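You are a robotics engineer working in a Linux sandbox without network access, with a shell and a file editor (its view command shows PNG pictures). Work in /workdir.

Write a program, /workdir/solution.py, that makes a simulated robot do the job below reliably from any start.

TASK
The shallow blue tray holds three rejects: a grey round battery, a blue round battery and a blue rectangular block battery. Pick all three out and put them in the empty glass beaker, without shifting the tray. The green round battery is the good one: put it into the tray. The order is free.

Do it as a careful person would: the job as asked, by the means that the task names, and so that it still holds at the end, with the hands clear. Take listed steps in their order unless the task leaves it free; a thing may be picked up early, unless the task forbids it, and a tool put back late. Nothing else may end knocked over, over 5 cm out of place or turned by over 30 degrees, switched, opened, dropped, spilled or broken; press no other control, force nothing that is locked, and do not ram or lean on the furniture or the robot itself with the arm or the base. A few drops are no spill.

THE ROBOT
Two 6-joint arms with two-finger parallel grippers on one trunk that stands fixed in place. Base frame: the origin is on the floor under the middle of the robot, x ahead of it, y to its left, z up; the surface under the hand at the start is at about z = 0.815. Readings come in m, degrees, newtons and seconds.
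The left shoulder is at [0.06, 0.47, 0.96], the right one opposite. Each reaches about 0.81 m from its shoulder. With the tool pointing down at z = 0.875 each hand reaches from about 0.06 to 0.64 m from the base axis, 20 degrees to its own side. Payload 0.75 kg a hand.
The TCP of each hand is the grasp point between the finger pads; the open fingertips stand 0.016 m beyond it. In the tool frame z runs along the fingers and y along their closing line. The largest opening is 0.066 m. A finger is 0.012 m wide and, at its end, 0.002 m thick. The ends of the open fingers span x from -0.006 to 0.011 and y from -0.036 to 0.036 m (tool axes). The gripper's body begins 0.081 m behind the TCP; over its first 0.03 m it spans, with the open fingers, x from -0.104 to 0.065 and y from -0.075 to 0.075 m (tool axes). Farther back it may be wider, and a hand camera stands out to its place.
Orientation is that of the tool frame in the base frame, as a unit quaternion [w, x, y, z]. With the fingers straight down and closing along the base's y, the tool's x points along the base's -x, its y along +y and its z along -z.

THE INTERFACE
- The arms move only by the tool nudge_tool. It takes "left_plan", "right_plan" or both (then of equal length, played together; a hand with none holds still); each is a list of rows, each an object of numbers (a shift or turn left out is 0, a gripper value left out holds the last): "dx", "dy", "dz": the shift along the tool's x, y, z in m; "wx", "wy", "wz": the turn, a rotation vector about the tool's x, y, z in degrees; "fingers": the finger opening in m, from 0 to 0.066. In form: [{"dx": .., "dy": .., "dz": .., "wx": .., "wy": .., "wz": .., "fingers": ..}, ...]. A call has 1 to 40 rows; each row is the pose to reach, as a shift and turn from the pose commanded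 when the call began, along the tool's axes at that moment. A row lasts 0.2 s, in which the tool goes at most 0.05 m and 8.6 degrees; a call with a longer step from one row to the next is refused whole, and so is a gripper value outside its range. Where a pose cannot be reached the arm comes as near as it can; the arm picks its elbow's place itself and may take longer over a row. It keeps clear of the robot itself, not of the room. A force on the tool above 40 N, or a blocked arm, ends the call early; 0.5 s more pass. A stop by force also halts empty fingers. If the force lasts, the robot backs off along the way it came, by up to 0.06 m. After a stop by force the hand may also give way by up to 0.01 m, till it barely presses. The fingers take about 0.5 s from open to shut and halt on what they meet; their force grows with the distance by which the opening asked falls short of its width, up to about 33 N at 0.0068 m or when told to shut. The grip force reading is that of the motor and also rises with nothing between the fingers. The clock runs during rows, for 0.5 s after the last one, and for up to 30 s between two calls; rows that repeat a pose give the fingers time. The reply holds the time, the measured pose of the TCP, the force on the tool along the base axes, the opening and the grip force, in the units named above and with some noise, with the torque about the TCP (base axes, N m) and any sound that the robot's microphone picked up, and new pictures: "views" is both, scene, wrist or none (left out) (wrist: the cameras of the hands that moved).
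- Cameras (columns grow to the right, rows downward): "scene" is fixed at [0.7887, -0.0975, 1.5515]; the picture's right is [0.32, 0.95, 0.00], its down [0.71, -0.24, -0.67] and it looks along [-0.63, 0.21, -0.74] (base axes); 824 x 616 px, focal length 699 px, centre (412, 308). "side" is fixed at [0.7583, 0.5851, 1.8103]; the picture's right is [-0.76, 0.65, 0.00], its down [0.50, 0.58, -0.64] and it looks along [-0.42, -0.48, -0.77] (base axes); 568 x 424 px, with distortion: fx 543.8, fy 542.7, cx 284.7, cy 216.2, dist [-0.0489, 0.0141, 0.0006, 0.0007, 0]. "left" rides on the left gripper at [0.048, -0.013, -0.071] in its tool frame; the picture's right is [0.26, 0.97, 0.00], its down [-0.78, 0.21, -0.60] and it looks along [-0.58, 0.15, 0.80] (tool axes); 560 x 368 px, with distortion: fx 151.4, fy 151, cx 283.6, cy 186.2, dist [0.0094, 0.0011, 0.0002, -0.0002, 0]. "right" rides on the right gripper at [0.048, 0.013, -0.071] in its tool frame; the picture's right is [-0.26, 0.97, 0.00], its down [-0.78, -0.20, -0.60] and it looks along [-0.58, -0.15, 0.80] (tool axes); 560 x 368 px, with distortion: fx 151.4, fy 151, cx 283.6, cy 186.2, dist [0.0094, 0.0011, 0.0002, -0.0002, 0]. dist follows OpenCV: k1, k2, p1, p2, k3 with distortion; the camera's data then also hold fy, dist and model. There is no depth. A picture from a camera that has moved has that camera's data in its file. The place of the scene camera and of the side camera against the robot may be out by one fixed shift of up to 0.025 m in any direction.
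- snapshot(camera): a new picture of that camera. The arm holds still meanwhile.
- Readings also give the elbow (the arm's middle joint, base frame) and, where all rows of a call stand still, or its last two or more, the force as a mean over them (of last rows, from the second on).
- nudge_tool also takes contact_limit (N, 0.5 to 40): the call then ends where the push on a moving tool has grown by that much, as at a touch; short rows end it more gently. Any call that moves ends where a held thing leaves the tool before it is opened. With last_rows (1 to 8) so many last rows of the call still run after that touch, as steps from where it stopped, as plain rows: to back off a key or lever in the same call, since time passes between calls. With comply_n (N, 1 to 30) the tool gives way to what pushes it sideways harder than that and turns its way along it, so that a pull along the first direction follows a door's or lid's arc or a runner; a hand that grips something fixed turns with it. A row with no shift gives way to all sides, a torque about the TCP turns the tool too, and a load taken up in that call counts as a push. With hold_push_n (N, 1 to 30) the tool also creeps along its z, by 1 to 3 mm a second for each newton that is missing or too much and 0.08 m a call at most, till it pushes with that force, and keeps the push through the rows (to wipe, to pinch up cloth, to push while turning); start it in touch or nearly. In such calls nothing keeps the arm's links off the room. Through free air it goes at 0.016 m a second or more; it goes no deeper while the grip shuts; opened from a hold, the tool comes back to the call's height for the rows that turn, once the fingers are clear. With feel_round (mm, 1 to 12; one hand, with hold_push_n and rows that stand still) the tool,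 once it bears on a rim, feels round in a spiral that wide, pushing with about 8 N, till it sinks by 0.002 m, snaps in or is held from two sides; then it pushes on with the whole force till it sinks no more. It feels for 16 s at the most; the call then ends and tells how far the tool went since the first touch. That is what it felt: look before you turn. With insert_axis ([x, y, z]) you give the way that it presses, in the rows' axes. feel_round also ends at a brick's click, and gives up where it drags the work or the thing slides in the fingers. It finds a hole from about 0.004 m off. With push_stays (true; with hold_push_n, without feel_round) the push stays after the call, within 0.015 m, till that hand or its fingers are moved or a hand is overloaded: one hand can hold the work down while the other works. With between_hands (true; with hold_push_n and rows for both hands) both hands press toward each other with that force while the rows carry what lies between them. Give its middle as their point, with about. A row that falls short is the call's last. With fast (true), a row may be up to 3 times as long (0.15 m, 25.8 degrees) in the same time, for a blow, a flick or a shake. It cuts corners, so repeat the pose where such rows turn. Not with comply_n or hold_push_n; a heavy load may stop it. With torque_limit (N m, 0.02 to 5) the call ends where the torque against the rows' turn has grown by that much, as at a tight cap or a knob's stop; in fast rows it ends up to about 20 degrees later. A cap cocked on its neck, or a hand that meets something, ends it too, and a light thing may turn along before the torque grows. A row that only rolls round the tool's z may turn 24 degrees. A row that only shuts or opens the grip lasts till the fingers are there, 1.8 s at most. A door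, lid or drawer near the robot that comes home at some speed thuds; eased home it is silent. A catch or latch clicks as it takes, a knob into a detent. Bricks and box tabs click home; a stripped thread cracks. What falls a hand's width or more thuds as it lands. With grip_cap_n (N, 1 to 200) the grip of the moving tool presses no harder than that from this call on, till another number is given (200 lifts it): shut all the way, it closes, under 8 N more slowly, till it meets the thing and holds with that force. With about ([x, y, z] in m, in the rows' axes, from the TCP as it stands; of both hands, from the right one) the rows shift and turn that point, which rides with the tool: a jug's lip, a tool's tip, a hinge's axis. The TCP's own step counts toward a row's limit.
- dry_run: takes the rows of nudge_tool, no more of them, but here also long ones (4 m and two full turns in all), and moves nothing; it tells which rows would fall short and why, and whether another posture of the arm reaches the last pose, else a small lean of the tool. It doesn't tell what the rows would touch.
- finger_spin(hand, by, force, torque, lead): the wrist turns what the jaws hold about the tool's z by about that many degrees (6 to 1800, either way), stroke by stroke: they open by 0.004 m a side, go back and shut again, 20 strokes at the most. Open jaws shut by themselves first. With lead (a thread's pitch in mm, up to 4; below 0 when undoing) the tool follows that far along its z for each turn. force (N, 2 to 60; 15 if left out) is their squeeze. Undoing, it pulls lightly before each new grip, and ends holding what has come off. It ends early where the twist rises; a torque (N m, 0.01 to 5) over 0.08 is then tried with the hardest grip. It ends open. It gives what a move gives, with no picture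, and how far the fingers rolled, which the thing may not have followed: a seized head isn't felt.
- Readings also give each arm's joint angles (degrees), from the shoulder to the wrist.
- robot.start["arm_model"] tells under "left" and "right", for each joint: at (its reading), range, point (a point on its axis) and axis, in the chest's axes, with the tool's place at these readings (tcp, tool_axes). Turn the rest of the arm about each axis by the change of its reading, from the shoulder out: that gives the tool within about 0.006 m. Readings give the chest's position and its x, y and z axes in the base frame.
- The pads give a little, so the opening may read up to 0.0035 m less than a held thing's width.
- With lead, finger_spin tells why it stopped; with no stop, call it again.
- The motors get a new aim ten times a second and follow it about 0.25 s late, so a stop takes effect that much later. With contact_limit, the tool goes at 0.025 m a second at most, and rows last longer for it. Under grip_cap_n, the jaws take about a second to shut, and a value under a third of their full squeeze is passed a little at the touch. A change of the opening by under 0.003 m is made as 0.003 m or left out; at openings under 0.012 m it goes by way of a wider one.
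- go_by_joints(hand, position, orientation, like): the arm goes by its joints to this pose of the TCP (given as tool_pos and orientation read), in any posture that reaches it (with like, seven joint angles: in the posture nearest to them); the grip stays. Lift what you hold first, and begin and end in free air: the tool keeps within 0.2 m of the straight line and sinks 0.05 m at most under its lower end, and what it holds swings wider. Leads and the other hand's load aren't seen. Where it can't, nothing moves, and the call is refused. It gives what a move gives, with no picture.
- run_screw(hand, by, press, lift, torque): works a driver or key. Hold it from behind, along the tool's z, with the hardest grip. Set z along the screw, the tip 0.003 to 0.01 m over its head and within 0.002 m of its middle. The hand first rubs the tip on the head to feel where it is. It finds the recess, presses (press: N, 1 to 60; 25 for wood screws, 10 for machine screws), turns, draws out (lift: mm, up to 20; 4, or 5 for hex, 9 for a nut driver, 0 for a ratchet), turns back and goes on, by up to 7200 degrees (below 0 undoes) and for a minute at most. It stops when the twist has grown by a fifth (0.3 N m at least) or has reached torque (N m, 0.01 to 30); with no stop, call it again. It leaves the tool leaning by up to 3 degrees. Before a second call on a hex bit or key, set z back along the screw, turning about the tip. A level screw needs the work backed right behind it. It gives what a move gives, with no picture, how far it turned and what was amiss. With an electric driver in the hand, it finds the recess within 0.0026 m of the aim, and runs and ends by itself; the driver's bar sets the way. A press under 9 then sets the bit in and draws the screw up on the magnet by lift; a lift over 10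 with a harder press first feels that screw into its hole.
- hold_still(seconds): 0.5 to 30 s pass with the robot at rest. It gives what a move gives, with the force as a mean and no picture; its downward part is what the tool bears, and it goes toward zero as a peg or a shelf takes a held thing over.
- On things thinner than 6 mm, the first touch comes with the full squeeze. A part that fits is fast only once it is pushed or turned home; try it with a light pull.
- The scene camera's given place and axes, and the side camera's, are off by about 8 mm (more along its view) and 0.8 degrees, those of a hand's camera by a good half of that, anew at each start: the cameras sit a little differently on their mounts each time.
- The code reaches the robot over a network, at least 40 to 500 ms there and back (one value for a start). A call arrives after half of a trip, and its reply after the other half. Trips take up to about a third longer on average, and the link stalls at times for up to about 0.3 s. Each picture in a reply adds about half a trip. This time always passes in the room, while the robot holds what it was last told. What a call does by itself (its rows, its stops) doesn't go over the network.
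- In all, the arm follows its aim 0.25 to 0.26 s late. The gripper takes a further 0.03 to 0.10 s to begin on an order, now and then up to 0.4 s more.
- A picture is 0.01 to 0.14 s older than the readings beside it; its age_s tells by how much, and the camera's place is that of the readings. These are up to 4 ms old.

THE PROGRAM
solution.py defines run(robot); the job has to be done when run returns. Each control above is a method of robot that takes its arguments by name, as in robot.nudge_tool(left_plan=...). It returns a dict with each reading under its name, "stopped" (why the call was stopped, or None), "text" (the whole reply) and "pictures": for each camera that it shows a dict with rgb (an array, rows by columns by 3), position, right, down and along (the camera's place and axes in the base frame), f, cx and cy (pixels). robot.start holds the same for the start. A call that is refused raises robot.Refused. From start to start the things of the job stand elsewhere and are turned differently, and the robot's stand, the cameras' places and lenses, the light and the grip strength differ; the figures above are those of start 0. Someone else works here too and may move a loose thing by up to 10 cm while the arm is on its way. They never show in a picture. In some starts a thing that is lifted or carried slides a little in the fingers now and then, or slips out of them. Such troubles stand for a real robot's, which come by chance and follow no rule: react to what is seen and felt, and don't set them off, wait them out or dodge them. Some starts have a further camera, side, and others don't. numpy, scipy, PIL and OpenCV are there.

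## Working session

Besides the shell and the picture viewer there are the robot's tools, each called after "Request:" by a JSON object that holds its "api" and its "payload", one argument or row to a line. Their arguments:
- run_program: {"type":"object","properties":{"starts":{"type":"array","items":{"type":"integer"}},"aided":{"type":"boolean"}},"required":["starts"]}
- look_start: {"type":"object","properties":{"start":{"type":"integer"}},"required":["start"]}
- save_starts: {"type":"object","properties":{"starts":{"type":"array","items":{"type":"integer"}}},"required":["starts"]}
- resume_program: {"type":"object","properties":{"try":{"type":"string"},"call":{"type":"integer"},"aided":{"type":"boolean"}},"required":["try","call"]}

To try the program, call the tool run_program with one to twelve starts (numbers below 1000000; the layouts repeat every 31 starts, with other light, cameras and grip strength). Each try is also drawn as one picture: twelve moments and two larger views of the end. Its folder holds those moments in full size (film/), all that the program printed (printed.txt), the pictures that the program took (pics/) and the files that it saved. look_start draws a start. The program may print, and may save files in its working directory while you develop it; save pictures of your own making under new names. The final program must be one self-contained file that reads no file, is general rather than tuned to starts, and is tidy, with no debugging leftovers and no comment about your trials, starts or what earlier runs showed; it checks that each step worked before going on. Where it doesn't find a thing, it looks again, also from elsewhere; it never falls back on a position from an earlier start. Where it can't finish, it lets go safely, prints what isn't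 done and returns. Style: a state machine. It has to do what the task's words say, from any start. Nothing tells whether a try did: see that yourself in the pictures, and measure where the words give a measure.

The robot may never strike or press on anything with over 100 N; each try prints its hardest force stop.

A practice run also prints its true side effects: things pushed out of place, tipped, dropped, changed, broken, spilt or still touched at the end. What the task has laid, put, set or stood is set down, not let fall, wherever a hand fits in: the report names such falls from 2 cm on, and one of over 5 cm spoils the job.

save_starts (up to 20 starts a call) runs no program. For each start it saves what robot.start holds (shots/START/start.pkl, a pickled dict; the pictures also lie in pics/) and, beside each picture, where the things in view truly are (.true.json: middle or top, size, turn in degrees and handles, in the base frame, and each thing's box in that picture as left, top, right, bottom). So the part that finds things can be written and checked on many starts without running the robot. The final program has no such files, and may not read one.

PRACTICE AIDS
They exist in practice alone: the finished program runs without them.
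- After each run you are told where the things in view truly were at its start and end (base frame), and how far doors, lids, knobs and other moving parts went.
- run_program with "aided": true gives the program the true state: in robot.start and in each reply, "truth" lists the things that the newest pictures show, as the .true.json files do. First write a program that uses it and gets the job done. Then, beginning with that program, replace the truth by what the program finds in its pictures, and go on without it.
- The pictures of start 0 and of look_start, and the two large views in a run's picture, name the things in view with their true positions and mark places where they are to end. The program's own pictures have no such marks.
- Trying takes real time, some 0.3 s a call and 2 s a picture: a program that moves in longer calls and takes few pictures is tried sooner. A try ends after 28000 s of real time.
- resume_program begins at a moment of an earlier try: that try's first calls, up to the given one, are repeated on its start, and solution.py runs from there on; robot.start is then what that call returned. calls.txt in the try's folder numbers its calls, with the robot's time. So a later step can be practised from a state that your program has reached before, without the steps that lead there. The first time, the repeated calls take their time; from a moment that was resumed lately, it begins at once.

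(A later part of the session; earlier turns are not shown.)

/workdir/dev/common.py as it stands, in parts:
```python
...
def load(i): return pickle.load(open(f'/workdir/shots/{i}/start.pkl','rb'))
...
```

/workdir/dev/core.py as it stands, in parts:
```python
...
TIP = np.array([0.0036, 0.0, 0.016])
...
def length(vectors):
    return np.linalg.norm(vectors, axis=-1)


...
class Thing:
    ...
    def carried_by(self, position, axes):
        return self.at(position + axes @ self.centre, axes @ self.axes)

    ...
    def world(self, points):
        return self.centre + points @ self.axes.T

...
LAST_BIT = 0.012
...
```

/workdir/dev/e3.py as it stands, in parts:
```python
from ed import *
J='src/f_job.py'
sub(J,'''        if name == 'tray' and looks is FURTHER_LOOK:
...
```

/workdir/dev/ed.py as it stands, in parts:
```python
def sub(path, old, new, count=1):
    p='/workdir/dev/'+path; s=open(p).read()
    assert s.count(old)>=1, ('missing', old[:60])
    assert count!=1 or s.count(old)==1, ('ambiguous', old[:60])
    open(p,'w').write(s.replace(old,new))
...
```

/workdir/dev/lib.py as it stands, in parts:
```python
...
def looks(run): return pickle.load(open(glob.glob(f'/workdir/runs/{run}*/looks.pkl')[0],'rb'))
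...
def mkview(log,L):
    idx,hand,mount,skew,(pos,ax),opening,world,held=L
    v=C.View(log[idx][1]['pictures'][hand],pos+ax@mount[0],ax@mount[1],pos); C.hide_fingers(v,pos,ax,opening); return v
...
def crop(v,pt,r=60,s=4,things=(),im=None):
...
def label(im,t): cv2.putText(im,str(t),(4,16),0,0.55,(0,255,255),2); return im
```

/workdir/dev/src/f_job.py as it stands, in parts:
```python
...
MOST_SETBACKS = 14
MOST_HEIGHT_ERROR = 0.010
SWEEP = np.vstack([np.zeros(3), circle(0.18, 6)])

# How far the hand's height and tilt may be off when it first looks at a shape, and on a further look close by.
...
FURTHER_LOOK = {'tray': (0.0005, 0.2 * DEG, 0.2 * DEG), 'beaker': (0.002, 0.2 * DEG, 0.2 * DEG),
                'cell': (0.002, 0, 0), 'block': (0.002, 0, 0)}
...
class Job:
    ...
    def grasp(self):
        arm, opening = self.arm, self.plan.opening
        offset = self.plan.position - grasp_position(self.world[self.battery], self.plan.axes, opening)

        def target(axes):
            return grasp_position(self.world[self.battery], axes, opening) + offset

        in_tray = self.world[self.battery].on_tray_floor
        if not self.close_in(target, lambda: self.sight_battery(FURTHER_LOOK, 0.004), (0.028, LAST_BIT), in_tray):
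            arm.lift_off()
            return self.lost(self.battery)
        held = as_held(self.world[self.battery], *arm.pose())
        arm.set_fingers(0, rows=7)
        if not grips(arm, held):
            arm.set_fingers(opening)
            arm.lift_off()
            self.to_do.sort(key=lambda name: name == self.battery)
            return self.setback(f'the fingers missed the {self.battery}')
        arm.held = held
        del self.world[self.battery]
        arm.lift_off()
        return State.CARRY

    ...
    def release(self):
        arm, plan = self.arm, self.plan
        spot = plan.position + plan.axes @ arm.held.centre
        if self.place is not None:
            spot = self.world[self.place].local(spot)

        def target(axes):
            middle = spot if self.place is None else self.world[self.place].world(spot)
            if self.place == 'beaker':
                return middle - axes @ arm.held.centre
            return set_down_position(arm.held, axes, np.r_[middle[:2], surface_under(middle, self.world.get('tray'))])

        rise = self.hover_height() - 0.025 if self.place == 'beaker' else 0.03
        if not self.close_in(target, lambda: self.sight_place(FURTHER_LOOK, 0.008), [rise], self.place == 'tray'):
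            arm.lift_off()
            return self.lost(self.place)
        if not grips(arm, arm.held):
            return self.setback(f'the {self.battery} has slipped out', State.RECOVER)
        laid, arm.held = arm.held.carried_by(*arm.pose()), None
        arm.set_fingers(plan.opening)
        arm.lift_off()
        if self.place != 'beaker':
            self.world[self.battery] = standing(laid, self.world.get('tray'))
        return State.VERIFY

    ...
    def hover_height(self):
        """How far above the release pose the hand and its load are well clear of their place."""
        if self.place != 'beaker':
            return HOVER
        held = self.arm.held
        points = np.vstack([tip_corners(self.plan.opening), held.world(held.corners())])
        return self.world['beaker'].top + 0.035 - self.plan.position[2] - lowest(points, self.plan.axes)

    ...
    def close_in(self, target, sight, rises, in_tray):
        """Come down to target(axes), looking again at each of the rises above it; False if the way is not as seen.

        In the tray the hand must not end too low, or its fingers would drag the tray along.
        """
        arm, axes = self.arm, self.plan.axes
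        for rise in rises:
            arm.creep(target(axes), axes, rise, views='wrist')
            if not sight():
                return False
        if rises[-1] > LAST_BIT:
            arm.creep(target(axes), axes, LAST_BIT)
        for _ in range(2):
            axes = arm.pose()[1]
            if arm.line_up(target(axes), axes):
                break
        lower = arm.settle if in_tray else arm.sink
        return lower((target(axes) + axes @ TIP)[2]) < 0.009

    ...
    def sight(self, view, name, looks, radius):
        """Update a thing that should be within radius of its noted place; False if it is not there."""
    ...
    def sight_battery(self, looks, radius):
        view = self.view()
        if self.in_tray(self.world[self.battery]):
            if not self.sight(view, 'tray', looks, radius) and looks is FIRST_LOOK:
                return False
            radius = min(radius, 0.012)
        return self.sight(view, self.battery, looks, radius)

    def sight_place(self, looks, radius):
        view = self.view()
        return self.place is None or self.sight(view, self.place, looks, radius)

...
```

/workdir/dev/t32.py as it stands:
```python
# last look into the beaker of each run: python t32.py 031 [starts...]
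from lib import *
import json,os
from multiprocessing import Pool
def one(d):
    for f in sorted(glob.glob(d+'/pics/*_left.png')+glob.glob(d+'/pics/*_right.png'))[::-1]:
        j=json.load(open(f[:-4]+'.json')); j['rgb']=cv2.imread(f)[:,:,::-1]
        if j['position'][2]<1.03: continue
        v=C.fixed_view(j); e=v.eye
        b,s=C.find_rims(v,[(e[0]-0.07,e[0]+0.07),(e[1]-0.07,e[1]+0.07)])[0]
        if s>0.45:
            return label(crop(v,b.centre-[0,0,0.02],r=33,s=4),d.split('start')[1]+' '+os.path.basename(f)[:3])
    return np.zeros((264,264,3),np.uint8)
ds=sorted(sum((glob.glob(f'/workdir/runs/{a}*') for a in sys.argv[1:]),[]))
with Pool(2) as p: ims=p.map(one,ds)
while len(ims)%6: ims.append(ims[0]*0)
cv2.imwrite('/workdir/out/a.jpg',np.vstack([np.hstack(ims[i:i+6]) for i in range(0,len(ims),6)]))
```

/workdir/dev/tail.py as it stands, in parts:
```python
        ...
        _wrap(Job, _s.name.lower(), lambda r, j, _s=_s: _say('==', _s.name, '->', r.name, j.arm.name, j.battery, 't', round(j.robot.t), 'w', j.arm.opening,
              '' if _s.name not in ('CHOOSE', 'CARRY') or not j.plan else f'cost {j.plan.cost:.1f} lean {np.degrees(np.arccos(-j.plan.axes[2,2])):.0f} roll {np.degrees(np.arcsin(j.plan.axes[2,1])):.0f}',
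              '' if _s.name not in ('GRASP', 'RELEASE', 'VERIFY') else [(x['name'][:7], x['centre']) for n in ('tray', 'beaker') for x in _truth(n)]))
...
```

View /workdir/out/a.jpg

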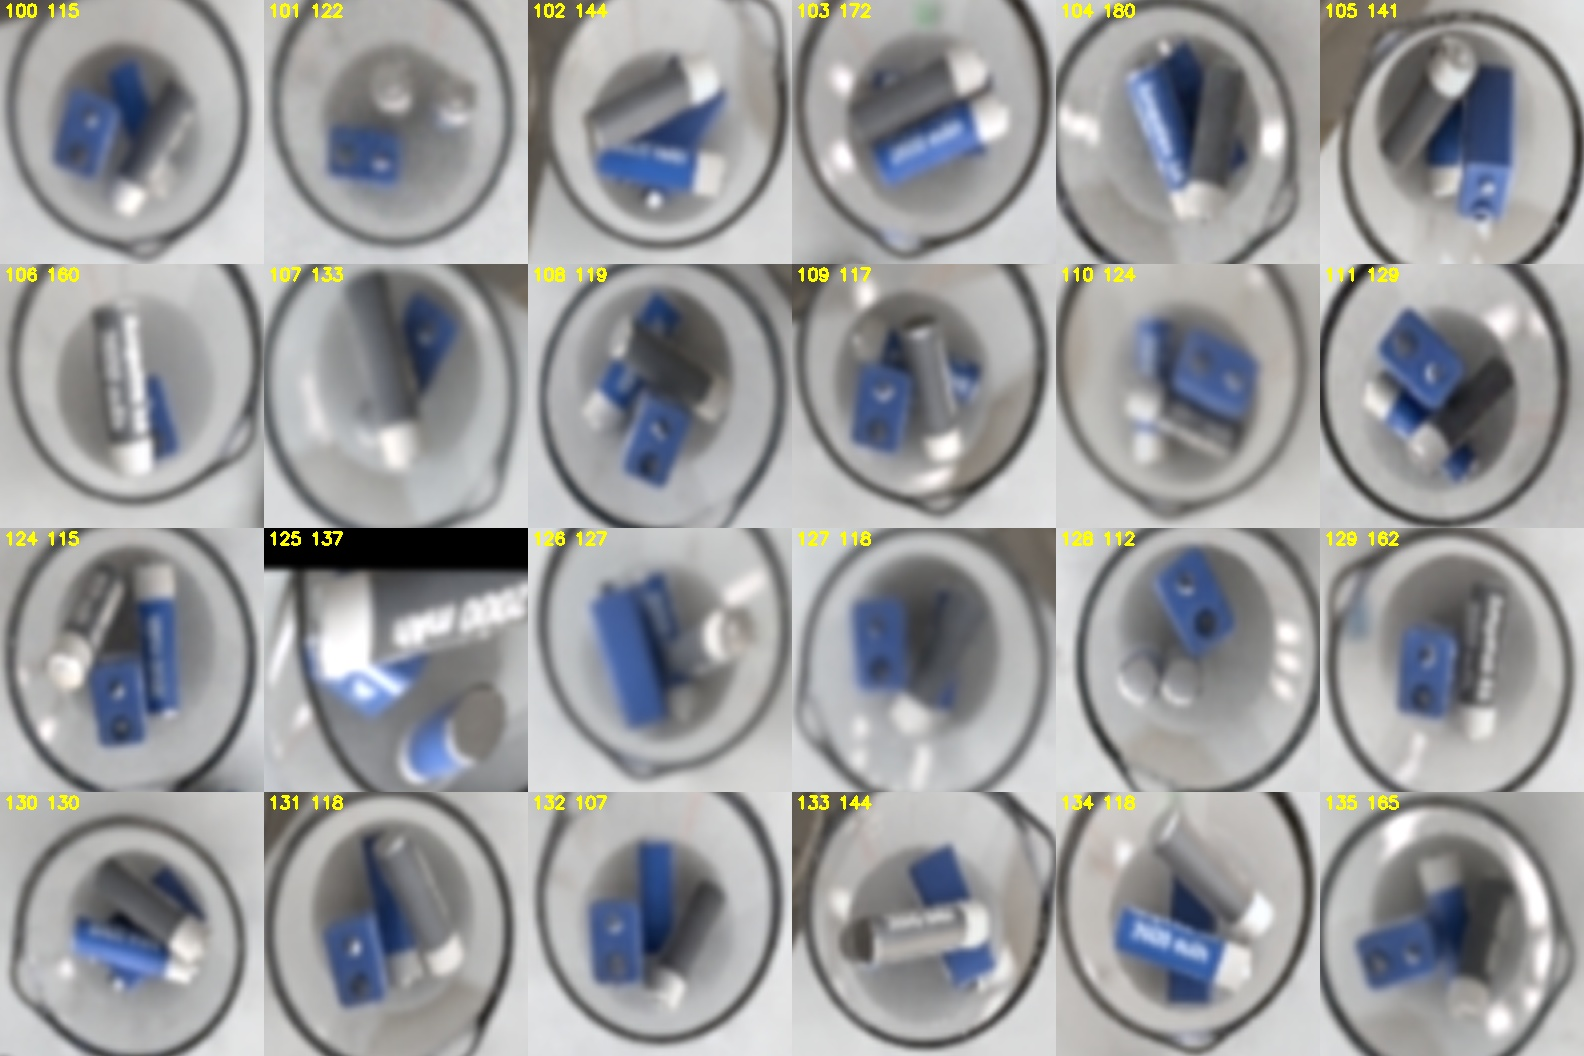

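```bash
cd /workdir/dev; python - <<'E'
from lib import *
log=pickle.load(open('/workdir/runs/031_start129/log.pkl','rb')); ims=[]
for L in looks('031_start129'):
    if 'beaker' in L[6] and L[7] is None:
        v=mkview(log,L); c=L[6]['beaker'][0]
        if C.length((v.eye-c)[:2])<0.08 and v.eye[2]>1.03: ims.append(label(crop(v,c-[0,0,0.02],r=30,s=5),L[0]))
cv2.imwrite('/workdir/out/a.jpg',np.hstack(ims[-5:]))
E
cat > /tmp/e.py <<'E'
import sys; sys.path.insert(0,'/workdir/dev')
from ed import *
sub('src/f_job.py','''        rise = self.hover_height() - 0.025 if self.place == 'beaker' else 0.03
        if not self.close_in(target, lambda: self.sight_place(FURTHER_LOOK, 0.008), [rise], self.place == 'tray'):
''','''        rise, spare = 0.03, MOST_SHORTFALL
        if self.place == 'beaker':
            # What lies in the beaker may stop the hand early. That will do if the battery is well inside by then.
            depth = self.world['beaker'].top - arm.held.carried_by(plan.position, plan.axes).bottom
            rise, spare = self.hover_height() - 0.025, max(depth - 0.015, spare)
        if self.close_in(target, lambda: self.sight_place(FURTHER_LOOK, 0.008), [rise], self.place == 'tray') > spare:
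''')
sub('src/f_job.py','''        if not self.close_in(target, lambda: self.sight_battery(FURTHER_LOOK, 0.004), (0.028, LAST_BIT), in_tray):
''','''        shortfall = self.close_in(target, lambda: self.sight_battery(FURTHER_LOOK, 0.004), (0.028, LAST_BIT), in_tray)
        if shortfall > MOST_SHORTFALL:
''')
sub('src/f_job.py','''        """Come down to target(axes), looking again at each of the rises above it; False if the way is not as seen.

        In the tray the hand must not end too low, or its fingers would drag the tray along.
''','''        """Come down to target(axes), looking again at each of the rises above it.

        Returns how far the hand falls short: infinitely, if it broke off because the way was not as seen before.
        In the tray the hand must not end too low, or its fingers would drag the tray along.
''')
sub('src/f_job.py','''            if not sight():
                return False
''','''            if not sight():
                return np.inf
''')
sub('src/f_job.py',"return lower((target(axes) + axes @ TIP)[2]) < 0.009","return lower((target(axes) + axes @ TIP)[2])")
sub('src/f_job.py',"MOST_HEIGHT_ERROR = 0.010\n","MOST_HEIGHT_ERROR = 0.010\nMOST_SHORTFALL = 0.009\n")
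sub('tail.py',"np.arccos(-j.plan.axes[2,2])","np.arccos(min(1,-j.plan.axes[2,2]))")
E
python /tmp/e.py; python build.py tail.py; awk 'length>120{print FILENAME": "FNR": "length}' src/*.py; grep -n "arccos\|arcsin" src/*.py | cut -c1-150
```

```text
src/d_arm.py:61:        polar = np.arccos(wrist[..., 2] / span)
src/d_arm.py:63:        shoulder = polar - np.arccos(np.clip((span ** 2 + excess) / (2 * self.upper * span), -1, 1)) - self.crook
src/d_arm.py:64:        fore = polar + np.arccos(np.clip((span ** 2 - excess) / (2 * self.fore * span), -1, 1))
src/d_arm.py:67:                         np.arccos(np.clip(rest[..., 2, 2], -1, 1)), np.arctan2(rest[..., 2, 1], -rest[..., 2, 0])], -1)
src/e_plan.py:138:    return cheapest(shifted_grasp(arm, battery, tool_axes(heading, pitch, np.arcsin(step_between_tips / width)),
```

View /workdir/out/a.jpg

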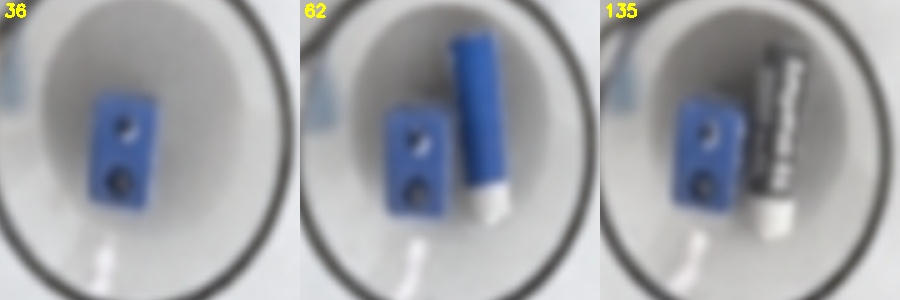

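Request:
{"api": "run_program", "payload": {
  "starts": [136,137,138,139,140,141,142,143,144,145,146,147]
}}

```text
start 136: the program ran to its end; ended at 252 s after 126 calls; force stops 0; side effects: none; picture: runs/032_start136/film.png
truly, at the start (base frame, m): block battery middle [0.499, 0.037, 0.843], turned 0.0 degrees; lab beaker middle [0.284, 0.048, 0.862], turned -14.0 degrees; rechargeable battery middle [0.49, -0.034, 0.826], turned 0.0 degrees; rechargeable battery middle [0.49, -0.002, 0.826], turned 0.0 degrees; rechargeable battery middle [0.433, -0.109, 0.822], turned 18.0 degrees; battery tray top [0.49, 0.0, 0.818], turned -90.0 degrees; battery tray middle [0.49, 0.0, 0.824], turned -90.0 degrees; cross screwdriver middle [0.55, -0.23, 0.83], turned -84.0 degrees; tester spring contact middle [0.571, 0.107, 0.841], slid to -0.0 (shut 0.0, open 0.004)
truly, at the end (base frame, m): block battery middle [0.286, 0.064, 0.843], turned -7.0 degrees; lab beaker middle [0.284, 0.05, 0.862], turned -14.0 degrees; rechargeable battery middle [0.285, 0.04, 0.826], turned -13.0 degrees; rechargeable battery middle [0.283, 0.026, 0.844], turned -73.0 degrees; rechargeable battery middle [0.48, -0.012, 0.826], turned 62.0 degrees; battery tray top [0.49, 0.0, 0.818], turned -90.0 degrees; spray bottle trigger middle [0.64, -0.523, 1.04], turned to -0.0 degrees (shut 0.0, open 20.0); kitchen scale tare button middle [0.564, 0.415, 0.834], slid to -0.0 (shut 0.0, open 0.002); spray bottle middle [0.627, -0.489, 0.95], turned 110.0 degrees; plywood offcut middle [0.57, 0.36, 0.818], turned -40.0 degrees; cross screwdriver middle [0.55, -0.23, 0.83], turned -84.0 degrees
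truly, parts that move: tester spring contact slides from 0 (shut) to 4 (open) mm: -0 at the start, -0 to -0 on the way, -0 at the end; kitchen scale tare button slides from 0 (shut) to 2 (open) mm: -0 at the start, -0 to -0 on the way, -0 at the end; spray bottle trigger turns from 0 (shut) to 20 (open) degrees: -0 at the start, -0 to -0 on the way, -0 at the end; test key slides from 0 (shut) to 2 (open) mm: -0 at the start, -0 to -0 on the way, -0 at the end; right spring contact slides from 0 (shut) to 4 (open) mm: -0 at the start, -0 to -0 on the way, -0 at the end; left spring contact slides from 0 (shut) to 4 (open) mm: -0 at the start, -0 to -0 on the way, -0 at the end; charger switch turns from -12 (shut) to 12 (open) degrees: -12 at the start, -12 to -12 on the way, -12 at the end
Done: the three rejects are in the beaker and the green battery is in the tray.

start 137: the program ran to its end; ended at 443 s after 202 calls; force stops 0; side effects: none; picture: runs/032_start137/film.png
truly, at the start (base frame, m): block battery middle [0.499, 0.037, 0.843], turned 0.0 degrees; lab beaker middle [0.38, -0.028, 0.862], turned 166.0 degrees; rechargeable battery middle [0.49, -0.034, 0.826], turned 0.0 degrees; rechargeable battery middle [0.49, -0.002, 0.826], turned 0.0 degrees; rechargeable battery middle [0.34, -0.185, 0.822], turned -163.0 degrees; battery tray top [0.49, 0.0, 0.818], turned -90.0 degrees; battery tray middle [0.49, 0.0, 0.824], turned -90.0 degrees; tester spring contact middle [0.571, 0.107, 0.841], slid to -0.0 (shut 0.0, open 0.004); cross screwdriver middle [0.55, -0.23, 0.83], turned -84.0 degrees; battery tester middle [0.62, 0.1, 0.829], turned -98.0 degrees; test key middle [0.642, 0.097, 0.844], slid to -0.0 (shut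 0.0, open 0.002)
truly, at the end (base frame, m): block battery middle [0.377, -0.007, 0.843], turned 80.0 degrees; lab beaker middle [0.379, -0.021, 0.862], turned 164.0 degrees; rechargeable battery middle [0.381, -0.03, 0.826], turned 16.0 degrees; rechargeable battery middle [0.383, -0.043, 0.844], turned -29.0 degrees; rechargeable battery middle [0.482, -0.016, 0.826], turned 109.0 degrees; battery tray top [0.49, -0.001, 0.818], turned -90.0 degrees; spray bottle trigger middle [0.64, -0.523, 1.04], turned to -0.0 degrees (shut 0.0, open 20.0); kitchen scale tare button middle [0.564, 0.415, 0.834], slid to -0.0 (shut 0.0, open 0.002); spray bottle middle [0.627, -0.489, 0.95], turned 110.0 degrees; plywood offcut middle [0.57, 0.36, 0.818], turned -40.0 degrees; cross screwdriver middle [0.55, -0.23, 0.83], turned -84.0 degrees
truly, parts that move: tester spring contact slides from 0 (shut) to 4 (open) mm: -0 at the start, -0 to -0 on the way, -0 at the end; test key slides from 0 (shut) to 2 (open) mm: -0 at the start, -0 to -0 on the way, -0 at the end; kitchen scale tare button slides from 0 (shut) to 2 (open) mm: -0 at the start, -0 to -0 on the way, -0 at the end; spray bottle trigger turns from 0 (shut) to 20 (open) degrees: -0 at the start, -0 to -0 on the way, -0 at the end; left spring contact slides from 0 (shut) to 4 (open) mm: -0 at the start, -0 to -0 on the way, -0 at the end; charger switch turns from -12 (shut) to 12 (open) degrees: -12 at the start, -12 to -12 on the way, -12 at the end; right spring contact slides from 0 (shut) to 4 (open) mm: -0 at the start, -0 to -0 on the way, -0 at the end
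Setback: the beaker is no longer where it was
Setback: carry was cut short: stopped in row 6 (right hand): the held thing left the tool; the commanded pose is now the measured one
Setback: carry was cut short: stopped in row 5 (right hand): the held thing left the tool; the commanded pose is now the measured one
Setback: the green battery is no longer where it was
Done: the three rejects are in the beaker and the green battery is in the tray.

start 138: the program ran to its end; ended at 318 s after 156 calls; force stops 0; side effects: none; picture: runs/032_start138/film.png
truly, at the start (base frame, m): block battery middle [0.499, -0.013, 0.843], turned 0.0 degrees; lab beaker middle [0.293, 0.032, 0.862], turned -98.0 degrees; rechargeable battery middle [0.49, -0.084, 0.826], turned 0.0 degrees; rechargeable battery middle [0.49, -0.052, 0.826], turned 0.0 degrees; rechargeable battery middle [0.482, -0.239, 0.822], turned 156.0 degrees; battery tray top [0.49, -0.05, 0.818], turned -90.0 degrees; battery tray middle [0.49, -0.05, 0.824], turned -90.0 degrees; cross screwdriver middle [0.55, -0.28, 0.83], turned -84.0 degrees; tester spring contact middle [0.571, 0.057, 0.841], slid to -0.0 (shut 0.0, open 0.004); battery tester middle [0.62, 0.05, 0.829], turned -98.0 degrees; test key middle [0.642, 0.047, 0.844], slid to -0.0 (shut 0.0, open 0.002); failed print middle [0.66, -0.18, 0.823], turned -90.0 degrees
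truly, at the end (base frame, m): block battery middle [0.282, 0.028, 0.843], turned 113.0 degrees; lab beaker middle [0.297, 0.029, 0.862], turned -97.0 degrees; rechargeable battery middle [0.296, 0.022, 0.873], turned 87.0 degrees; rechargeable battery middle [0.483, -0.052, 0.826], turned -122.0 degrees; battery tray top [0.49, -0.05, 0.818], turned -90.0 degrees; kitchen scale tare button middle [0.564, 0.365, 0.834], slid to -0.0 (shut 0.0, open 0.002); spray bottle trigger middle [0.64, -0.573, 1.04], turned to -0.0 degrees (shut 0.0, open 20.0); cross screwdriver middle [0.55, -0.28, 0.83], turned -84.0 degrees; spray bottle middle [0.627, -0.539, 0.95], turned 110.0 degrees; plywood offcut middle [0.57, 0.31, 0.818], turned -40.0 degrees
truly, parts that move: tester spring contact slides from 0 (shut) to 4 (open) mm: -0 at the start, -0 to -0 on the way, -0 at the end; test key slides from 0 (shut) to 2 (open) mm: -0 at the start, -0 to -0 on the way, -0 at the end; kitchen scale tare button slides from 0 (shut) to 2 (open) mm: -0 at the start, -0 to -0 on the way, -0 at the end; spray bottle trigger turns from 0 (shut) to 20 (open) degrees: -0 at the start, -0 to -0 on the way, -0 at the end; right spring contact slides from 0 (shut) to 4 (open) mm: -0 at the start, -0 to -0 on the way, -0 at the end; left spring contact slides from 0 (shut) to 4 (open) mm: -0 at the start, -0 to -0 on the way, -0 at the end; charger switch turns from -12 (shut) to 12 (open) degrees: -12 at the start, -12 to -12 on the way, -12 at the end
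Setback: the beaker is no longer where it was
Setback: the beaker is no longer where it was
Done: the three rejects are in the beaker and the green battery is in the tray.

start 139: the program ran to its end; ended at 341 s after 154 calls; force stops 0; side effects: none; picture: runs/032_start139/film.png
truly, at the start (base frame, m): block battery middle [0.449, -0.013, 0.843], turned 0.0 degrees; lab beaker middle [0.257, -0.046, 0.862], turned -105.0 degrees; rechargeable battery middle [0.44, -0.084, 0.826], turned 0.0 degrees; rechargeable battery middle [0.44, -0.052, 0.826], turned 0.0 degrees; rechargeable battery middle [0.281, -0.303, 0.822], turned -22.0 degrees; battery tray top [0.44, -0.05, 0.818], turned -90.0 degrees; battery tray middle [0.44, -0.05, 0.824], turned -90.0 degrees; cross screwdriver middle [0.5, -0.28, 0.83], turned -84.0 degrees; battery tester middle [0.57, 0.05, 0.829], turned -98.0 degrees; test key middle [0.592, 0.047, 0.844], slid to -0.0 (shut 0.0, open 0.002); failed print middle [0.61, -0.18, 0.823], turned -90.0 degrees; printed gear middle [0.62, -0.25, 0.826], turned -90.0 degrees
truly, at the end (base frame, m): block battery middle [0.246, -0.063, 0.843], turned 40.0 degrees; lab beaker middle [0.257, -0.05, 0.862], turned -106.0 degrees; rechargeable battery middle [0.264, -0.03, 0.844], turned -94.0 degrees; rechargeable battery middle [0.444, -0.05, 0.826], turned 45.0 degrees; battery tray top [0.44, -0.051, 0.818], turned -90.0 degrees; spray bottle trigger middle [0.59, -0.573, 1.04], turned to -0.0 degrees (shut 0.0, open 20.0); kitchen scale tare button middle [0.514, 0.365, 0.834], slid to -0.0 (shut 0.0, open 0.002); spray bottle middle [0.577, -0.539, 0.95], turned 110.0 degrees; cross screwdriver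 middle [0.5, -0.28, 0.83], turned -84.0 degrees; plywood offcut middle [0.52, 0.31, 0.818], turned -40.0 degrees; kitchen scale middle [0.6, 0.42, 0.824], turned -90.0 degrees
truly, parts that move: test key slides from 0 (shut) to 2 (open) mm: -0 at the start, -0 to -0 on the way, -0 at the end; kitchen scale tare button slides from 0 (shut) to 2 (open) mm: -0 at the start, -0 to -0 on the way, -0 at the end; spray bottle trigger turns from 0 (shut) to 20 (open) degrees: -0 at the start, -0 to -0 on the way, -0 at the end; charger switch turns from -12 (shut) to 12 (open) degrees: -12 at the start, -12 to -12 on the way, -12 at the end; tester spring contact slides from 0 (shut) to 4 (open) mm: -0 at the start, -0 to -0 on the way, -0 at the end; right spring contact slides from 0 (shut) to 4 (open) mm: -0 at the start, -0 to -0 on the way, -0 at the end; left spring contact slides from 0 (shut) to 4 (open) mm: -0 at the start, -0 to -0 on the way, -0 at the end
Setback: carry was cut short: stopped in row 7 (right hand): the held thing left the tool; the commanded pose is now the measured one
Done: the three rejects are in the beaker and the green battery is in the tray.

start 140: the program ran to its end; ended at 281 s after 117 calls; force stops 0; side effects: none; picture: runs/032_start140/film.png
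truly, at the start (base frame, m): block battery middle [0.499, 0.137, 0.843], turned 0.0 degrees; lab beaker middle [0.287, 0.137, 0.862], turned 175.0 degrees; rechargeable battery middle [0.49, 0.066, 0.826], turned 0.0 degrees; rechargeable battery middle [0.49, 0.098, 0.826], turned 0.0 degrees; rechargeable battery middle [0.339, -0.1, 0.822], turned -75.0 degrees; battery tray top [0.49, 0.1, 0.818], turned -90.0 degrees; battery tray middle [0.49, 0.1, 0.824], turned -90.0 degrees; tester spring contact middle [0.571, 0.207, 0.841], slid to -0.0 (shut 0.0, open 0.004); cross screwdriver middle [0.55, -0.13, 0.83], turned -84.0 degrees; battery tester middle [0.62, 0.2, 0.829], turned -98.0 degrees; test key middle [0.642, 0.197, 0.844], slid to -0.0 (shut 0.0, open 0.002)
truly, at the end (base frame, m): lab beaker middle [0.279, 0.141, 0.862], turned 178.0 degrees; rechargeable battery middle [0.274, 0.144, 0.876], turned -39.0 degrees; rechargeable battery middle [0.491, 0.102, 0.826], turned -43.0 degrees; battery tray top [0.49, 0.102, 0.818], turned -90.0 degrees; spray bottle trigger middle [0.64, -0.423, 1.04], turned to -0.0 degrees (shut 0.0, open 20.0); music kit middle [0.359, -0.684, 0.827], turned -90.0 degrees; kitchen scale tare button middle [0.564, 0.515, 0.834], slid to -0.0 (shut 0.0, open 0.002); plywood offcut middle [0.57, 0.46, 0.818], turned -40.0 degrees; spray bottle middle [0.627, -0.389, 0.95], turned 110.0 degrees; tester spring contact middle [0.571, 0.207, 0.841], slid to -0.0 (shut 0.0, open 0.004)
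truly, parts that move: tester spring contact slides from 0 (shut) to 4 (open) mm: -0 at the start, -0 to -0 on the way, -0 at the end; test key slides from 0 (shut) to 2 (open) mm: -0 at the start, -0 to -0 on the way, -0 at the end; kitchen scale tare button slides from 0 (shut) to 2 (open) mm: -0 at the start, -0 to -0 on the way, -0 at the end; spray bottle trigger turns from 0 (shut) to 20 (open) degrees: -0 at the start, -0 to -0 on the way, -0 at the end; right spring contact slides from 0 (shut) to 4 (open) mm: -0 at the start, -0 to -0 on the way, -0 at the end; left spring contact slides from 0 (shut) to 4 (open) mm: -0 at the start, -0 to -0 on the way, -0 at the end; charger switch turns from -12 (shut) to 12 (open) degrees: -12 at the start, -12 to -12 on the way, -12 at the end
Done: the three rejects are in the beaker and the green battery is in the tray.

start 141: the program ran to its end; ended at 271 s after 128 calls; force stops 0; side effects: none; picture: runs/032_start141/film.png
truly, at the start (base frame, m): block battery middle [0.499, 0.037, 0.843], turned 0.0 degrees; lab beaker middle [0.354, 0.023, 0.862], turned -127.0 degrees; rechargeable battery middle [0.49, -0.034, 0.826], turned 0.0 degrees; rechargeable battery middle [0.49, -0.002, 0.826], turned 0.0 degrees; rechargeable battery middle [0.347, -0.248, 0.822], turned -56.0 degrees; battery tray top [0.49, 0.0, 0.818], turned -90.0 degrees; battery tray middle [0.49, 0.0, 0.824], turned -90.0 degrees; tester spring contact middle [0.571, 0.107, 0.841], slid to -0.0 (shut 0.0, open 0.004); cross screwdriver middle [0.55, -0.23, 0.83], turned -84.0 degrees; battery tester middle [0.62, 0.1, 0.829], turned -98.0 degrees; test key middle [0.642, 0.097, 0.844], slid to -0.0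 (shut 0.0, open 0.002)
truly, at the end (base frame, m): block battery middle [0.359, 0.02, 0.828], turned 3.0 degrees; lab beaker middle [0.354, 0.022, 0.862], turned -127.0 degrees; rechargeable battery middle [0.359, 0.014, 0.843], turned 44.0 degrees; rechargeable battery middle [0.339, 0.027, 0.839], turned 68.0 degrees; rechargeable battery middle [0.496, -0.019, 0.826], turned -121.0 degrees; battery tray top [0.49, -0.003, 0.818], turned -90.0 degrees; spray bottle trigger middle [0.64, -0.523, 1.04], turned to -0.0 degrees (shut 0.0, open 20.0); kitchen scale tare button middle [0.564, 0.415, 0.834], slid to -0.0 (shut 0.0, open 0.002); spray bottle middle [0.627, -0.489, 0.95], turned 110.0 degrees; plywood offcut middle [0.57, 0.36, 0.818], turned -40.0 degrees; cross screwdriver middle [0.55, -0.23, 0.83], turned -84.0 degrees
truly, parts that move: tester spring contact slides from 0 (shut) to 4 (open) mm: -0 at the start, -0 to -0 on the way, -0 at the end; test key slides from 0 (shut) to 2 (open) mm: -0 at the start, -0 to -0 on the way, -0 at the end; kitchen scale tare button slides from 0 (shut) to 2 (open) mm: -0 at the start, -0 to -0 on the way, -0 at the end; spray bottle trigger turns from 0 (shut) to 20 (open) degrees: -0 at the start, -0 to -0 on the way, -0 at the end; right spring contact slides from 0 (shut) to 4 (open) mm: -0 at the start, -0 to -0 on the way, -0 at the end; left spring contact slides from 0 (shut) to 4 (open) mm: -0 at the start, -0 to -0 on the way, -0 at the end
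Done: the three rejects are in the beaker and the green battery is in the tray.

start 142: the program ran to its end; ended at 262 s after 131 calls; force stops 0; side effects: none; picture: runs/032_start142/film.png
truly, at the start (base frame, m): block battery middle [0.499, 0.087, 0.843], turned 0.0 degrees; lab beaker middle [0.354, 0.002, 0.862], turned 67.0 degrees; rechargeable battery middle [0.49, 0.016, 0.826], turned 0.0 degrees; rechargeable battery middle [0.49, 0.048, 0.826], turned 0.0 degrees; rechargeable battery middle [0.323, -0.161, 0.822], turned -164.0 degrees; battery tray top [0.49, 0.05, 0.818], turned -90.0 degrees; battery tray middle [0.49, 0.05, 0.824], turned -90.0 degrees; cross screwdriver middle [0.55, -0.18, 0.83], turned -84.0 degrees; tester spring contact middle [0.571, 0.157, 0.841], slid to -0.0 (shut 0.0, open 0.004); battery tester middle [0.62, 0.15, 0.829], turned -98.0 degrees; test key middle [0.642, 0.147, 0.844], slid to -0.0 (shut 0.0, open 0.002)
truly, at the end (base frame, m): block battery middle [0.356, -0.007, 0.843], turned -47.0 degrees; lab beaker middle [0.352, 0.006, 0.862], turned 71.0 degrees; rechargeable battery middle [0.342, 0.013, 0.835], turned 58.0 degrees; rechargeable battery middle [0.483, 0.036, 0.826], turned -137.0 degrees; battery tray top [0.49, 0.049, 0.818], turned -90.0 degrees; spray bottle trigger middle [0.64, -0.473, 1.04], turned to -0.0 degrees (shut 0.0, open 20.0); kitchen scale tare button middle [0.564, 0.465, 0.834], slid to -0.0 (shut 0.0, open 0.002); spray bottle middle [0.627, -0.439, 0.95], turned 110.0 degrees; plywood offcut middle [0.57, 0.41, 0.818], turned -40.0 degrees; music kit middle [0.359, -0.734, 0.827], turned -90.0 degrees
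truly, parts that move: tester spring contact slides from 0 (shut) to 4 (open) mm: -0 at the start, -0 to -0 on the way, -0 at the end; test key slides from 0 (shut) to 2 (open) mm: -0 at the start, -0 to -0 on the way, -0 at the end; kitchen scale tare button slides from 0 (shut) to 2 (open) mm: -0 at the start, -0 to -0 on the way, -0 at the end; spray bottle trigger turns from 0 (shut) to 20 (open) degrees: -0 at the start, -0 to -0 on the way, -0 at the end; right spring contact slides from 0 (shut) to 4 (open) mm: -0 at the start, -0 to -0 on the way, -0 at the end; left spring contact slides from 0 (shut) to 4 (open) mm: -0 at the start, -0 to -0 on the way, -0 at the end; charger switch turns from -12 (shut) to 12 (open) degrees: -12 at the start, -12 to -12 on the way, -12 at the end
Setback: the beaker is no longer where it was
Done: the three rejects are in the beaker and the green battery is in the tray.

start 143: the program ran to its end; ended at 287 s after 129 calls; force stops 0; side effects: none; picture: runs/032_start143/film.png
truly, at the start (base frame, m): block battery middle [0.499, 0.087, 0.843], turned 0.0 degrees; lab beaker middle [0.295, -0.055, 0.862], turned 146.0 degrees; rechargeable battery middle [0.49, 0.016, 0.826], turned 0.0 degrees; rechargeable battery middle [0.49, 0.048, 0.826], turned 0.0 degrees; rechargeable battery middle [0.393, -0.04, 0.822], turned -162.0 degrees; battery tray top [0.49, 0.05, 0.818], turned -90.0 degrees; battery tray middle [0.49, 0.05, 0.824], turned -90.0 degrees; cross screwdriver middle [0.55, -0.18, 0.83], turned -84.0 degrees; battery tester middle [0.62, 0.15, 0.829], turned -98.0 degrees; test key middle [0.642, 0.147, 0.844], slid to -0.0 (shut 0.0, open 0.002)
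truly, at the end (base frame, m): lab beaker middle [0.296, -0.054, 0.862], turned 146.0 degrees; rechargeable battery middle [0.29, -0.058, 0.874], turned -40.0 degrees; rechargeable battery middle [0.493, 0.048, 0.826], turned -46.0 degrees; battery tray top [0.49, 0.049, 0.818], turned -90.0 degrees; spray bottle trigger middle [0.64, -0.473, 1.04], turned to -0.0 degrees (shut 0.0, open 20.0); kitchen scale tare button middle [0.564, 0.465, 0.834], slid to -0.0 (shut 0.0, open 0.002); spray bottle middle [0.627, -0.439, 0.95], turned 110.0 degrees; plywood offcut middle [0.57, 0.41, 0.818], turned -40.0 degrees; music kit middle [0.359, -0.734, 0.827], turned -90.0 degrees
truly, parts that move: test key slides from 0 (shut) to 2 (open) mm: -0 at the start, -0 to -0 on the way, -0 at the end; kitchen scale tare button slides from 0 (shut) to 2 (open) mm: -0 at the start, -0 to -0 on the way, -0 at the end; spray bottle trigger turns from 0 (shut) to 20 (open) degrees: -0 at the start, -0 to -0 on the way, -0 at the end; charger switch turns from -12 (shut) to 12 (open) degrees: -12 at the start, -12 to -12 on the way, -12 at the end; right spring contact slides from 0 (shut) to 4 (open) mm: -0 at the start, -0 to -0 on the way, -0 at the end; tester spring contact slides from 0 (shut) to 4 (open) mm: -0 at the start, -0 to -0 on the way, -0 at the end
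Done: the three rejects are in the beaker and the green battery is in the tray.

start 144: the program ran to its end; ended at 244 s after 129 calls; force stops 0; side effects: none; picture: runs/032_start144/film.png
truly, at the start (base frame, m): block battery middle [0.499, 0.087, 0.843], turned 0.0 degrees; lab beaker middle [0.348, 0.103, 0.862], turned 130.0 degrees; rechargeable battery middle [0.49, 0.016, 0.826], turned 0.0 degrees; rechargeable battery middle [0.49, 0.048, 0.826], turned 0.0 degrees; rechargeable battery middle [0.28, -0.08, 0.822], turned 100.0 degrees; battery tray top [0.49, 0.05, 0.818], turned -90.0 degrees; battery tray middle [0.49, 0.05, 0.824], turned -90.0 degrees; tester spring contact middle [0.571, 0.157, 0.841], slid to -0.0 (shut 0.0, open 0.004); cross screwdriver middle [0.55, -0.18, 0.83], turned -84.0 degrees; battery tester middle [0.62, 0.15, 0.829], turned -98.0 degrees; test key middle [0.642, 0.147, 0.844], slid to -0.0 (shut 0.0, open 0.002)
truly, at the end (base frame, m): block battery middle [0.325, 0.114, 0.843], turned -16.0 degrees; lab beaker middle [0.341, 0.108, 0.862], turned 130.0 degrees; rechargeable battery middle [0.354, 0.116, 0.839], turned -63.0 degrees; rechargeable battery middle [0.48, 0.051, 0.826], turned 122.0 degrees; battery tray top [0.49, 0.052, 0.818], turned -90.0 degrees; spray bottle trigger middle [0.64, -0.473, 1.04], turned to -0.0 degrees (shut 0.0, open 20.0); kitchen scale tare button middle [0.564, 0.465, 0.834], slid to -0.0 (shut 0.0, open 0.002); spray bottle middle [0.627, -0.439, 0.95], turned 110.0 degrees; plywood offcut middle [0.57, 0.41, 0.818], turned -40.0 degrees; music kit middle [0.359, -0.734, 0.827], turned -90.0 degrees
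truly, parts that move: tester spring contact slides from 0 (shut) to 4 (open) mm: -0 at the start, -0 to -0 on the way, -0 at the end; test key slides from 0 (shut) to 2 (open) mm: -0 at the start, -0 to -0 on the way, -0 at the end; kitchen scale tare button slides from 0 (shut) to 2 (open) mm: -0 at the start, -0 to -0 on the way, -0 at the end; spray bottle trigger turns from 0 (shut) to 20 (open) degrees: -0 at the start, -0 to -0 on the way, -0 at the end; right spring contact slides from 0 (shut) to 4 (open) mm: -0 at the start, -0 to -0 on the way, -0 at the end; left spring contact slides from 0 (shut) to 4 (open) mm: -0 at the start, -0 to -0 on the way, -0 at the end; charger switch turns from -12 (shut) to 12 (open) degrees: -12 at the start, -12 to -12 on the way, -12 at the end
Done: the three rejects are in the beaker and the green battery is in the tray.

start 145: the program ran to its end; ended at 338 s after 150 calls; force stops 0; side effects: none; picture: runs/032_start145/film.png
truly, at the start (base frame, m): block battery middle [0.499, -0.013, 0.843], turned 0.0 degrees; lab beaker middle [0.284, -0.079, 0.862], turned -104.0 degrees; rechargeable battery middle [0.49, -0.084, 0.826], turned 0.0 degrees; rechargeable battery middle [0.49, -0.052, 0.826], turned 0.0 degrees; rechargeable battery middle [0.42, -0.08, 0.822], turned 101.0 degrees; battery tray top [0.49, -0.05, 0.818], turned -90.0 degrees; cross screwdriver middle [0.55, -0.28, 0.83], turned -84.0 degrees; battery tray middle [0.49, -0.05, 0.824], turned -90.0 degrees; failed print middle [0.66, -0.18, 0.823], turned -90.0 degrees; printed gear middle [0.67, -0.25, 0.826], turned -90.0 degrees; battery tester middle [0.62, 0.05, 0.829], turned -98.0 degrees; test key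 middle [0.642, 0.047, 0.844], slid to -0.0 (shut 0.0, open 0.002)
truly, at the end (base frame, m): lab beaker middle [0.286, -0.083, 0.862], turned -104.0 degrees; rechargeable battery middle [0.284, -0.096, 0.843], turned 168.0 degrees; rechargeable battery middle [0.288, -0.078, 0.843], turned -4.0 degrees; rechargeable battery middle [0.481, -0.049, 0.826], turned 121.0 degrees; battery tray top [0.49, -0.05, 0.818], turned -90.0 degrees; spray bottle trigger middle [0.64, -0.573, 1.04], turned to -0.0 degrees (shut 0.0, open 20.0); cross screwdriver middle [0.55, -0.28, 0.83], turned -84.0 degrees; spray bottle middle [0.627, -0.539, 0.95], turned 110.0 degrees
truly, parts that move: test key slides from 0 (shut) to 2 (open) mm: -0 at the start, -0 to -0 on the way, -0 at the end; kitchen scale tare button slides from 0 (shut) to 2 (open) mm: -0 at the start, -0 to -0 on the way, -0 at the end; spray bottle trigger turns from 0 (shut) to 20 (open) degrees: -0 at the start, -0 to -0 on the way, -0 at the end; tester spring contact slides from 0 (shut) to 4 (open) mm: -0 at the start, -0 to -0 on the way, -0 at the end; right spring contact slides from 0 (shut) to 4 (open) mm: -0 at the start, -0 to -0 on the way, -0 at the end; left spring contact slides from 0 (shut) to 4 (open) mm: -0 at the start, -0 to -0 on the way, -0 at the end; charger switch turns from -12 (shut) to 12 (open) degrees: -12 at the start, -12 to -12 on the way, -12 at the end
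Setback: the green battery is no longer where it was
Done: the three rejects are in the beaker and the green battery is in the tray.

start 146: the program ran to its end; ended at 261 s after 138 calls; force stops 0; side effects: none; picture: runs/032_start146/film.png
truly, at the start (base frame, m): block battery middle [0.499, 0.037, 0.843], turned 0.0 degrees; lab beaker middle [0.319, 0.066, 0.862], turned 3.0 degrees; rechargeable battery middle [0.49, -0.034, 0.826], turned 0.0 degrees; rechargeable battery middle [0.49, -0.002, 0.826], turned 0.0 degrees; rechargeable battery middle [0.319, -0.09, 0.822], turned 113.0 degrees; battery tray top [0.49, 0.0, 0.818], turned -90.0 degrees; battery tray middle [0.49, 0.0, 0.824], turned -90.0 degrees; tester spring contact middle [0.571, 0.107, 0.841], slid to -0.0 (shut 0.0, open 0.004); cross screwdriver middle [0.55, -0.23, 0.83], turned -84.0 degrees; battery tester middle [0.62, 0.1, 0.829], turned -98.0 degrees; test key middle [0.642, 0.097, 0.844], slid to -0.0 (shut 0.0, open 0.002); plywood offcut middle [0.57, 0.36, 0.818], turned -40.0 degrees; right spring contact middle [0.661, 0.232, 0.841], slid to -0.0 (shut 0.0, open 0.004); kitchen scale tare button middle [0.564, 0.415, 0.834], slid to -0.0 (shut 0.0, open 0.002); left spring contact middle [0.661, 0.268, 0.841], slid to -0.0 (shut 0.0, open 0.004)
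truly, at the end (base frame, m): lab beaker middle [0.319, 0.069, 0.862], turned 5.0 degrees; rechargeable battery middle [0.323, 0.077, 0.843], turned -8.0 degrees; rechargeable battery middle [0.484, 0.013, 0.826], turned 100.0 degrees; battery tray top [0.491, -0.001, 0.818], turned -90.0 degrees; spray bottle trigger middle [0.64, -0.523, 1.04], turned to -0.0 degrees (shut 0.0, open 20.0); kitchen scale tare button middle [0.564, 0.415, 0.834], slid to -0.0 (shut 0.0, open 0.002); spray bottle middle [0.627, -0.489, 0.95], turned 110.0 degrees; plywood offcut middle [0.57, 0.36, 0.818], turned -40.0 degrees; cross screwdriver middle [0.55, -0.23, 0.83], turned -84.0 degrees
truly, parts that move: tester spring contact slides from 0 (shut) to 4 (open) mm: -0 at the start, -0 to -0 on the way, -0 at the end; test key slides from 0 (shut) to 2 (open) mm: -0 at the start, -0 to -0 on the way, -0 at the end; right spring contact slides from 0 (shut) to 4 (open) mm: -0 at the start, -0 to -0 on the way, -0 at the end; kitchen scale tare button slides from 0 (shut) to 2 (open) mm: -0 at the start, -0 to -0 on the way, -0 at the end; left spring contact slides from 0 (shut) to 4 (open) mm: -0 at the start, -0 to -0 on the way, -0 at the end; spray bottle trigger turns from 0 (shut) to 20 (open) degrees: -0 at the start, -0 to -0 on the way, -0 at the end; charger switch turns from -12 (shut) to 12 (open) degrees: -12 at the start, -12 to -12 on the way, -12 at the end
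Done: the three rejects are in the beaker and the green battery is in the tray.

start 147: the program ran to its end; ended at 253 s after 130 calls; force stops 0; side effects: none; picture: runs/032_start147/film.png
truly, at the start (base frame, m): block battery middle [0.499, 0.087, 0.843], turned 0.0 degrees; lab beaker middle [0.32, 0.042, 0.862], turned 154.0 degrees; rechargeable battery middle [0.49, 0.016, 0.826], turned 0.0 degrees; rechargeable battery middle [0.49, 0.048, 0.826], turned 0.0 degrees; rechargeable battery middle [0.384, -0.136, 0.822], turned 174.0 degrees; battery tray top [0.49, 0.05, 0.818], turned -90.0 degrees; battery tray middle [0.49, 0.05, 0.824], turned -90.0 degrees; cross screwdriver middle [0.55, -0.18, 0.83], turned -84.0 degrees
truly, at the end (base frame, m): block battery middle [0.3, 0.04, 0.843], turned -74.0 degrees; lab beaker middle [0.313, 0.047, 0.862], turned 155.0 degrees; rechargeable battery middle [0.486, 0.029, 0.826], turned -119.0 degrees; battery tray top [0.49, 0.05, 0.818], turned -90.0 degrees; spray bottle trigger middle [0.64, -0.473, 1.04], turned to -0.0 degrees (shut 0.0, open 20.0); kitchen scale tare button middle [0.564, 0.465, 0.834], slid to -0.0 (shut 0.0, open 0.002); spray bottle middle [0.627, -0.439, 0.95], turned 110.0 degrees; plywood offcut middle [0.57, 0.41, 0.818], turned -40.0 degrees; music kit middle [0.359, -0.734, 0.827], turned -90.0 degrees
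truly, parts that move: kitchen scale tare button slides from 0 (shut) to 2 (open) mm: -0 at the start, -0 to -0 on the way, -0 at the end; spray bottle trigger turns from 0 (shut) to 20 (open) degrees: -0 at the start, -0 to -0 on the way, -0 at the end; tester spring contact slides from 0 (shut) to 4 (open) mm: -0 at the start, -0 to -0 on the way, -0 at the end; test key slides from 0 (shut) to 2 (open) mm: -0 at the start, -0 to -0 on the way, -0 at the end; right spring contact slides from 0 (shut) to 4 (open) mm: -0 at the start, -0 to -0 on the way, -0 at the end; left spring contact slides from 0 (shut) to 4 (open) mm: -0 at the start, -0 to -0 on the way, -0 at the end; charger switch turns from -12 (shut) to 12 (open) degrees: -12 at the start, -12 to -12 on the way, -12 at the end
Done: the three rejects are in the beaker and the green battery is in the tray.
```

```bash
cd /workdir/dev; cp -r src src_032; python t32.py 032; python rep.py 032 | grep -v "Setback" | cut -c1-170
```

```text
032_start136 127 | l:block 3.4/24/0, r:blue 3.3/24/5, r:grey 2.6/18/0, r:green 1.3/18/0 | drops 0.9/10 1.1/0 1.4/10 0.4/15
032_start137 203 | l:block 3.7/24/0, r:blue 11.2/16/-15, l:blue 7.6/16/15, r:grey 5.4/8/-5, r:green 2.7/30/0, r:green 2.7/30/0, r:green 2.8/30/0 | drops 2.3/20 1.8/10 1.5
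      stops restate@56 restate@72 restate@100 restate@158
032_start138 157 | r:block 3.8/36/0, r:blue 2.3/12/0, r:grey 2.2/6/0, r:green 1.1/12/0 | drops 0.6/10 1.5/10 1.3/10 0.2/11
      stops 128:3.3
032_start139 155 | r:block 2.1/18/0, r:blue 2.1/6/0, r:grey 2.0/0/0, r:green 1.0/6/0, r:green 1.0/6/0 | drops 0.5/10 1.2/0 1.2/0 0.0/4
      stops restate@110
032_start140 118 | l:block 1.7/0/0, l:blue 2.0/6/0, l:grey 2.2/12/0, l:green 1.4/24/0 | drops 0.8/0 1.2/0 1.3/0 0.0/20
032_start141 129 | l:block 3.4/18/0, r:blue 5.0/16/10, r:grey 2.7/13/5, r:green 2.0/18/0 | drops 1.3/10 1.3/10 1.3/10 0.3/18
032_start142 132 | l:block 2.1/12/0, l:blue 2.8/12/0, l:grey 4.4/16/-10, r:green 2.7/24/0 | drops 0.6/10 1.3/10 1.0/0 2.2/21
      stops restate@64
032_start143 130 | l:block 2.0/12/0, l:blue 2.5/12/0, l:grey 2.9/24/0, l:green 3.1/16/10 | drops 0.8/10 1.3/10 1.4/10 0.0/12
032_start144 130 | l:block 1.9/12/0, l:blue 2.4/18/0, l:grey 3.0/30/0, l:green 0.9/12/0 | drops 0.7/10 1.2/0 1.0/0 0.2/9
032_start145 151 | r:block 2.7/30/0, r:blue 2.4/18/0, r:grey 2.0/6/0, r:green 5.2/19/-5, l:green 3.2/30/-5 | drops 0.4/10 1.3/0 1.2/0 0.1/29
      stops 131:2.8 restate@137
032_start146 139 | l:block 2.2/24/0, l:blue 3.2/24/-5, r:grey 3.9/18/0, l:green 1.5/18/0 | drops 0.5/10 1.2/0 2.1/10 1.0/18
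032_start147 131 | l:block 2.0/12/0, l:blue 2.5/18/0, l:grey 3.0/30/0, r:green 2.6/30/0 | drops 0.7/10 1.3/0 1.0/0 0.4/29
      stops 112:3.8
```

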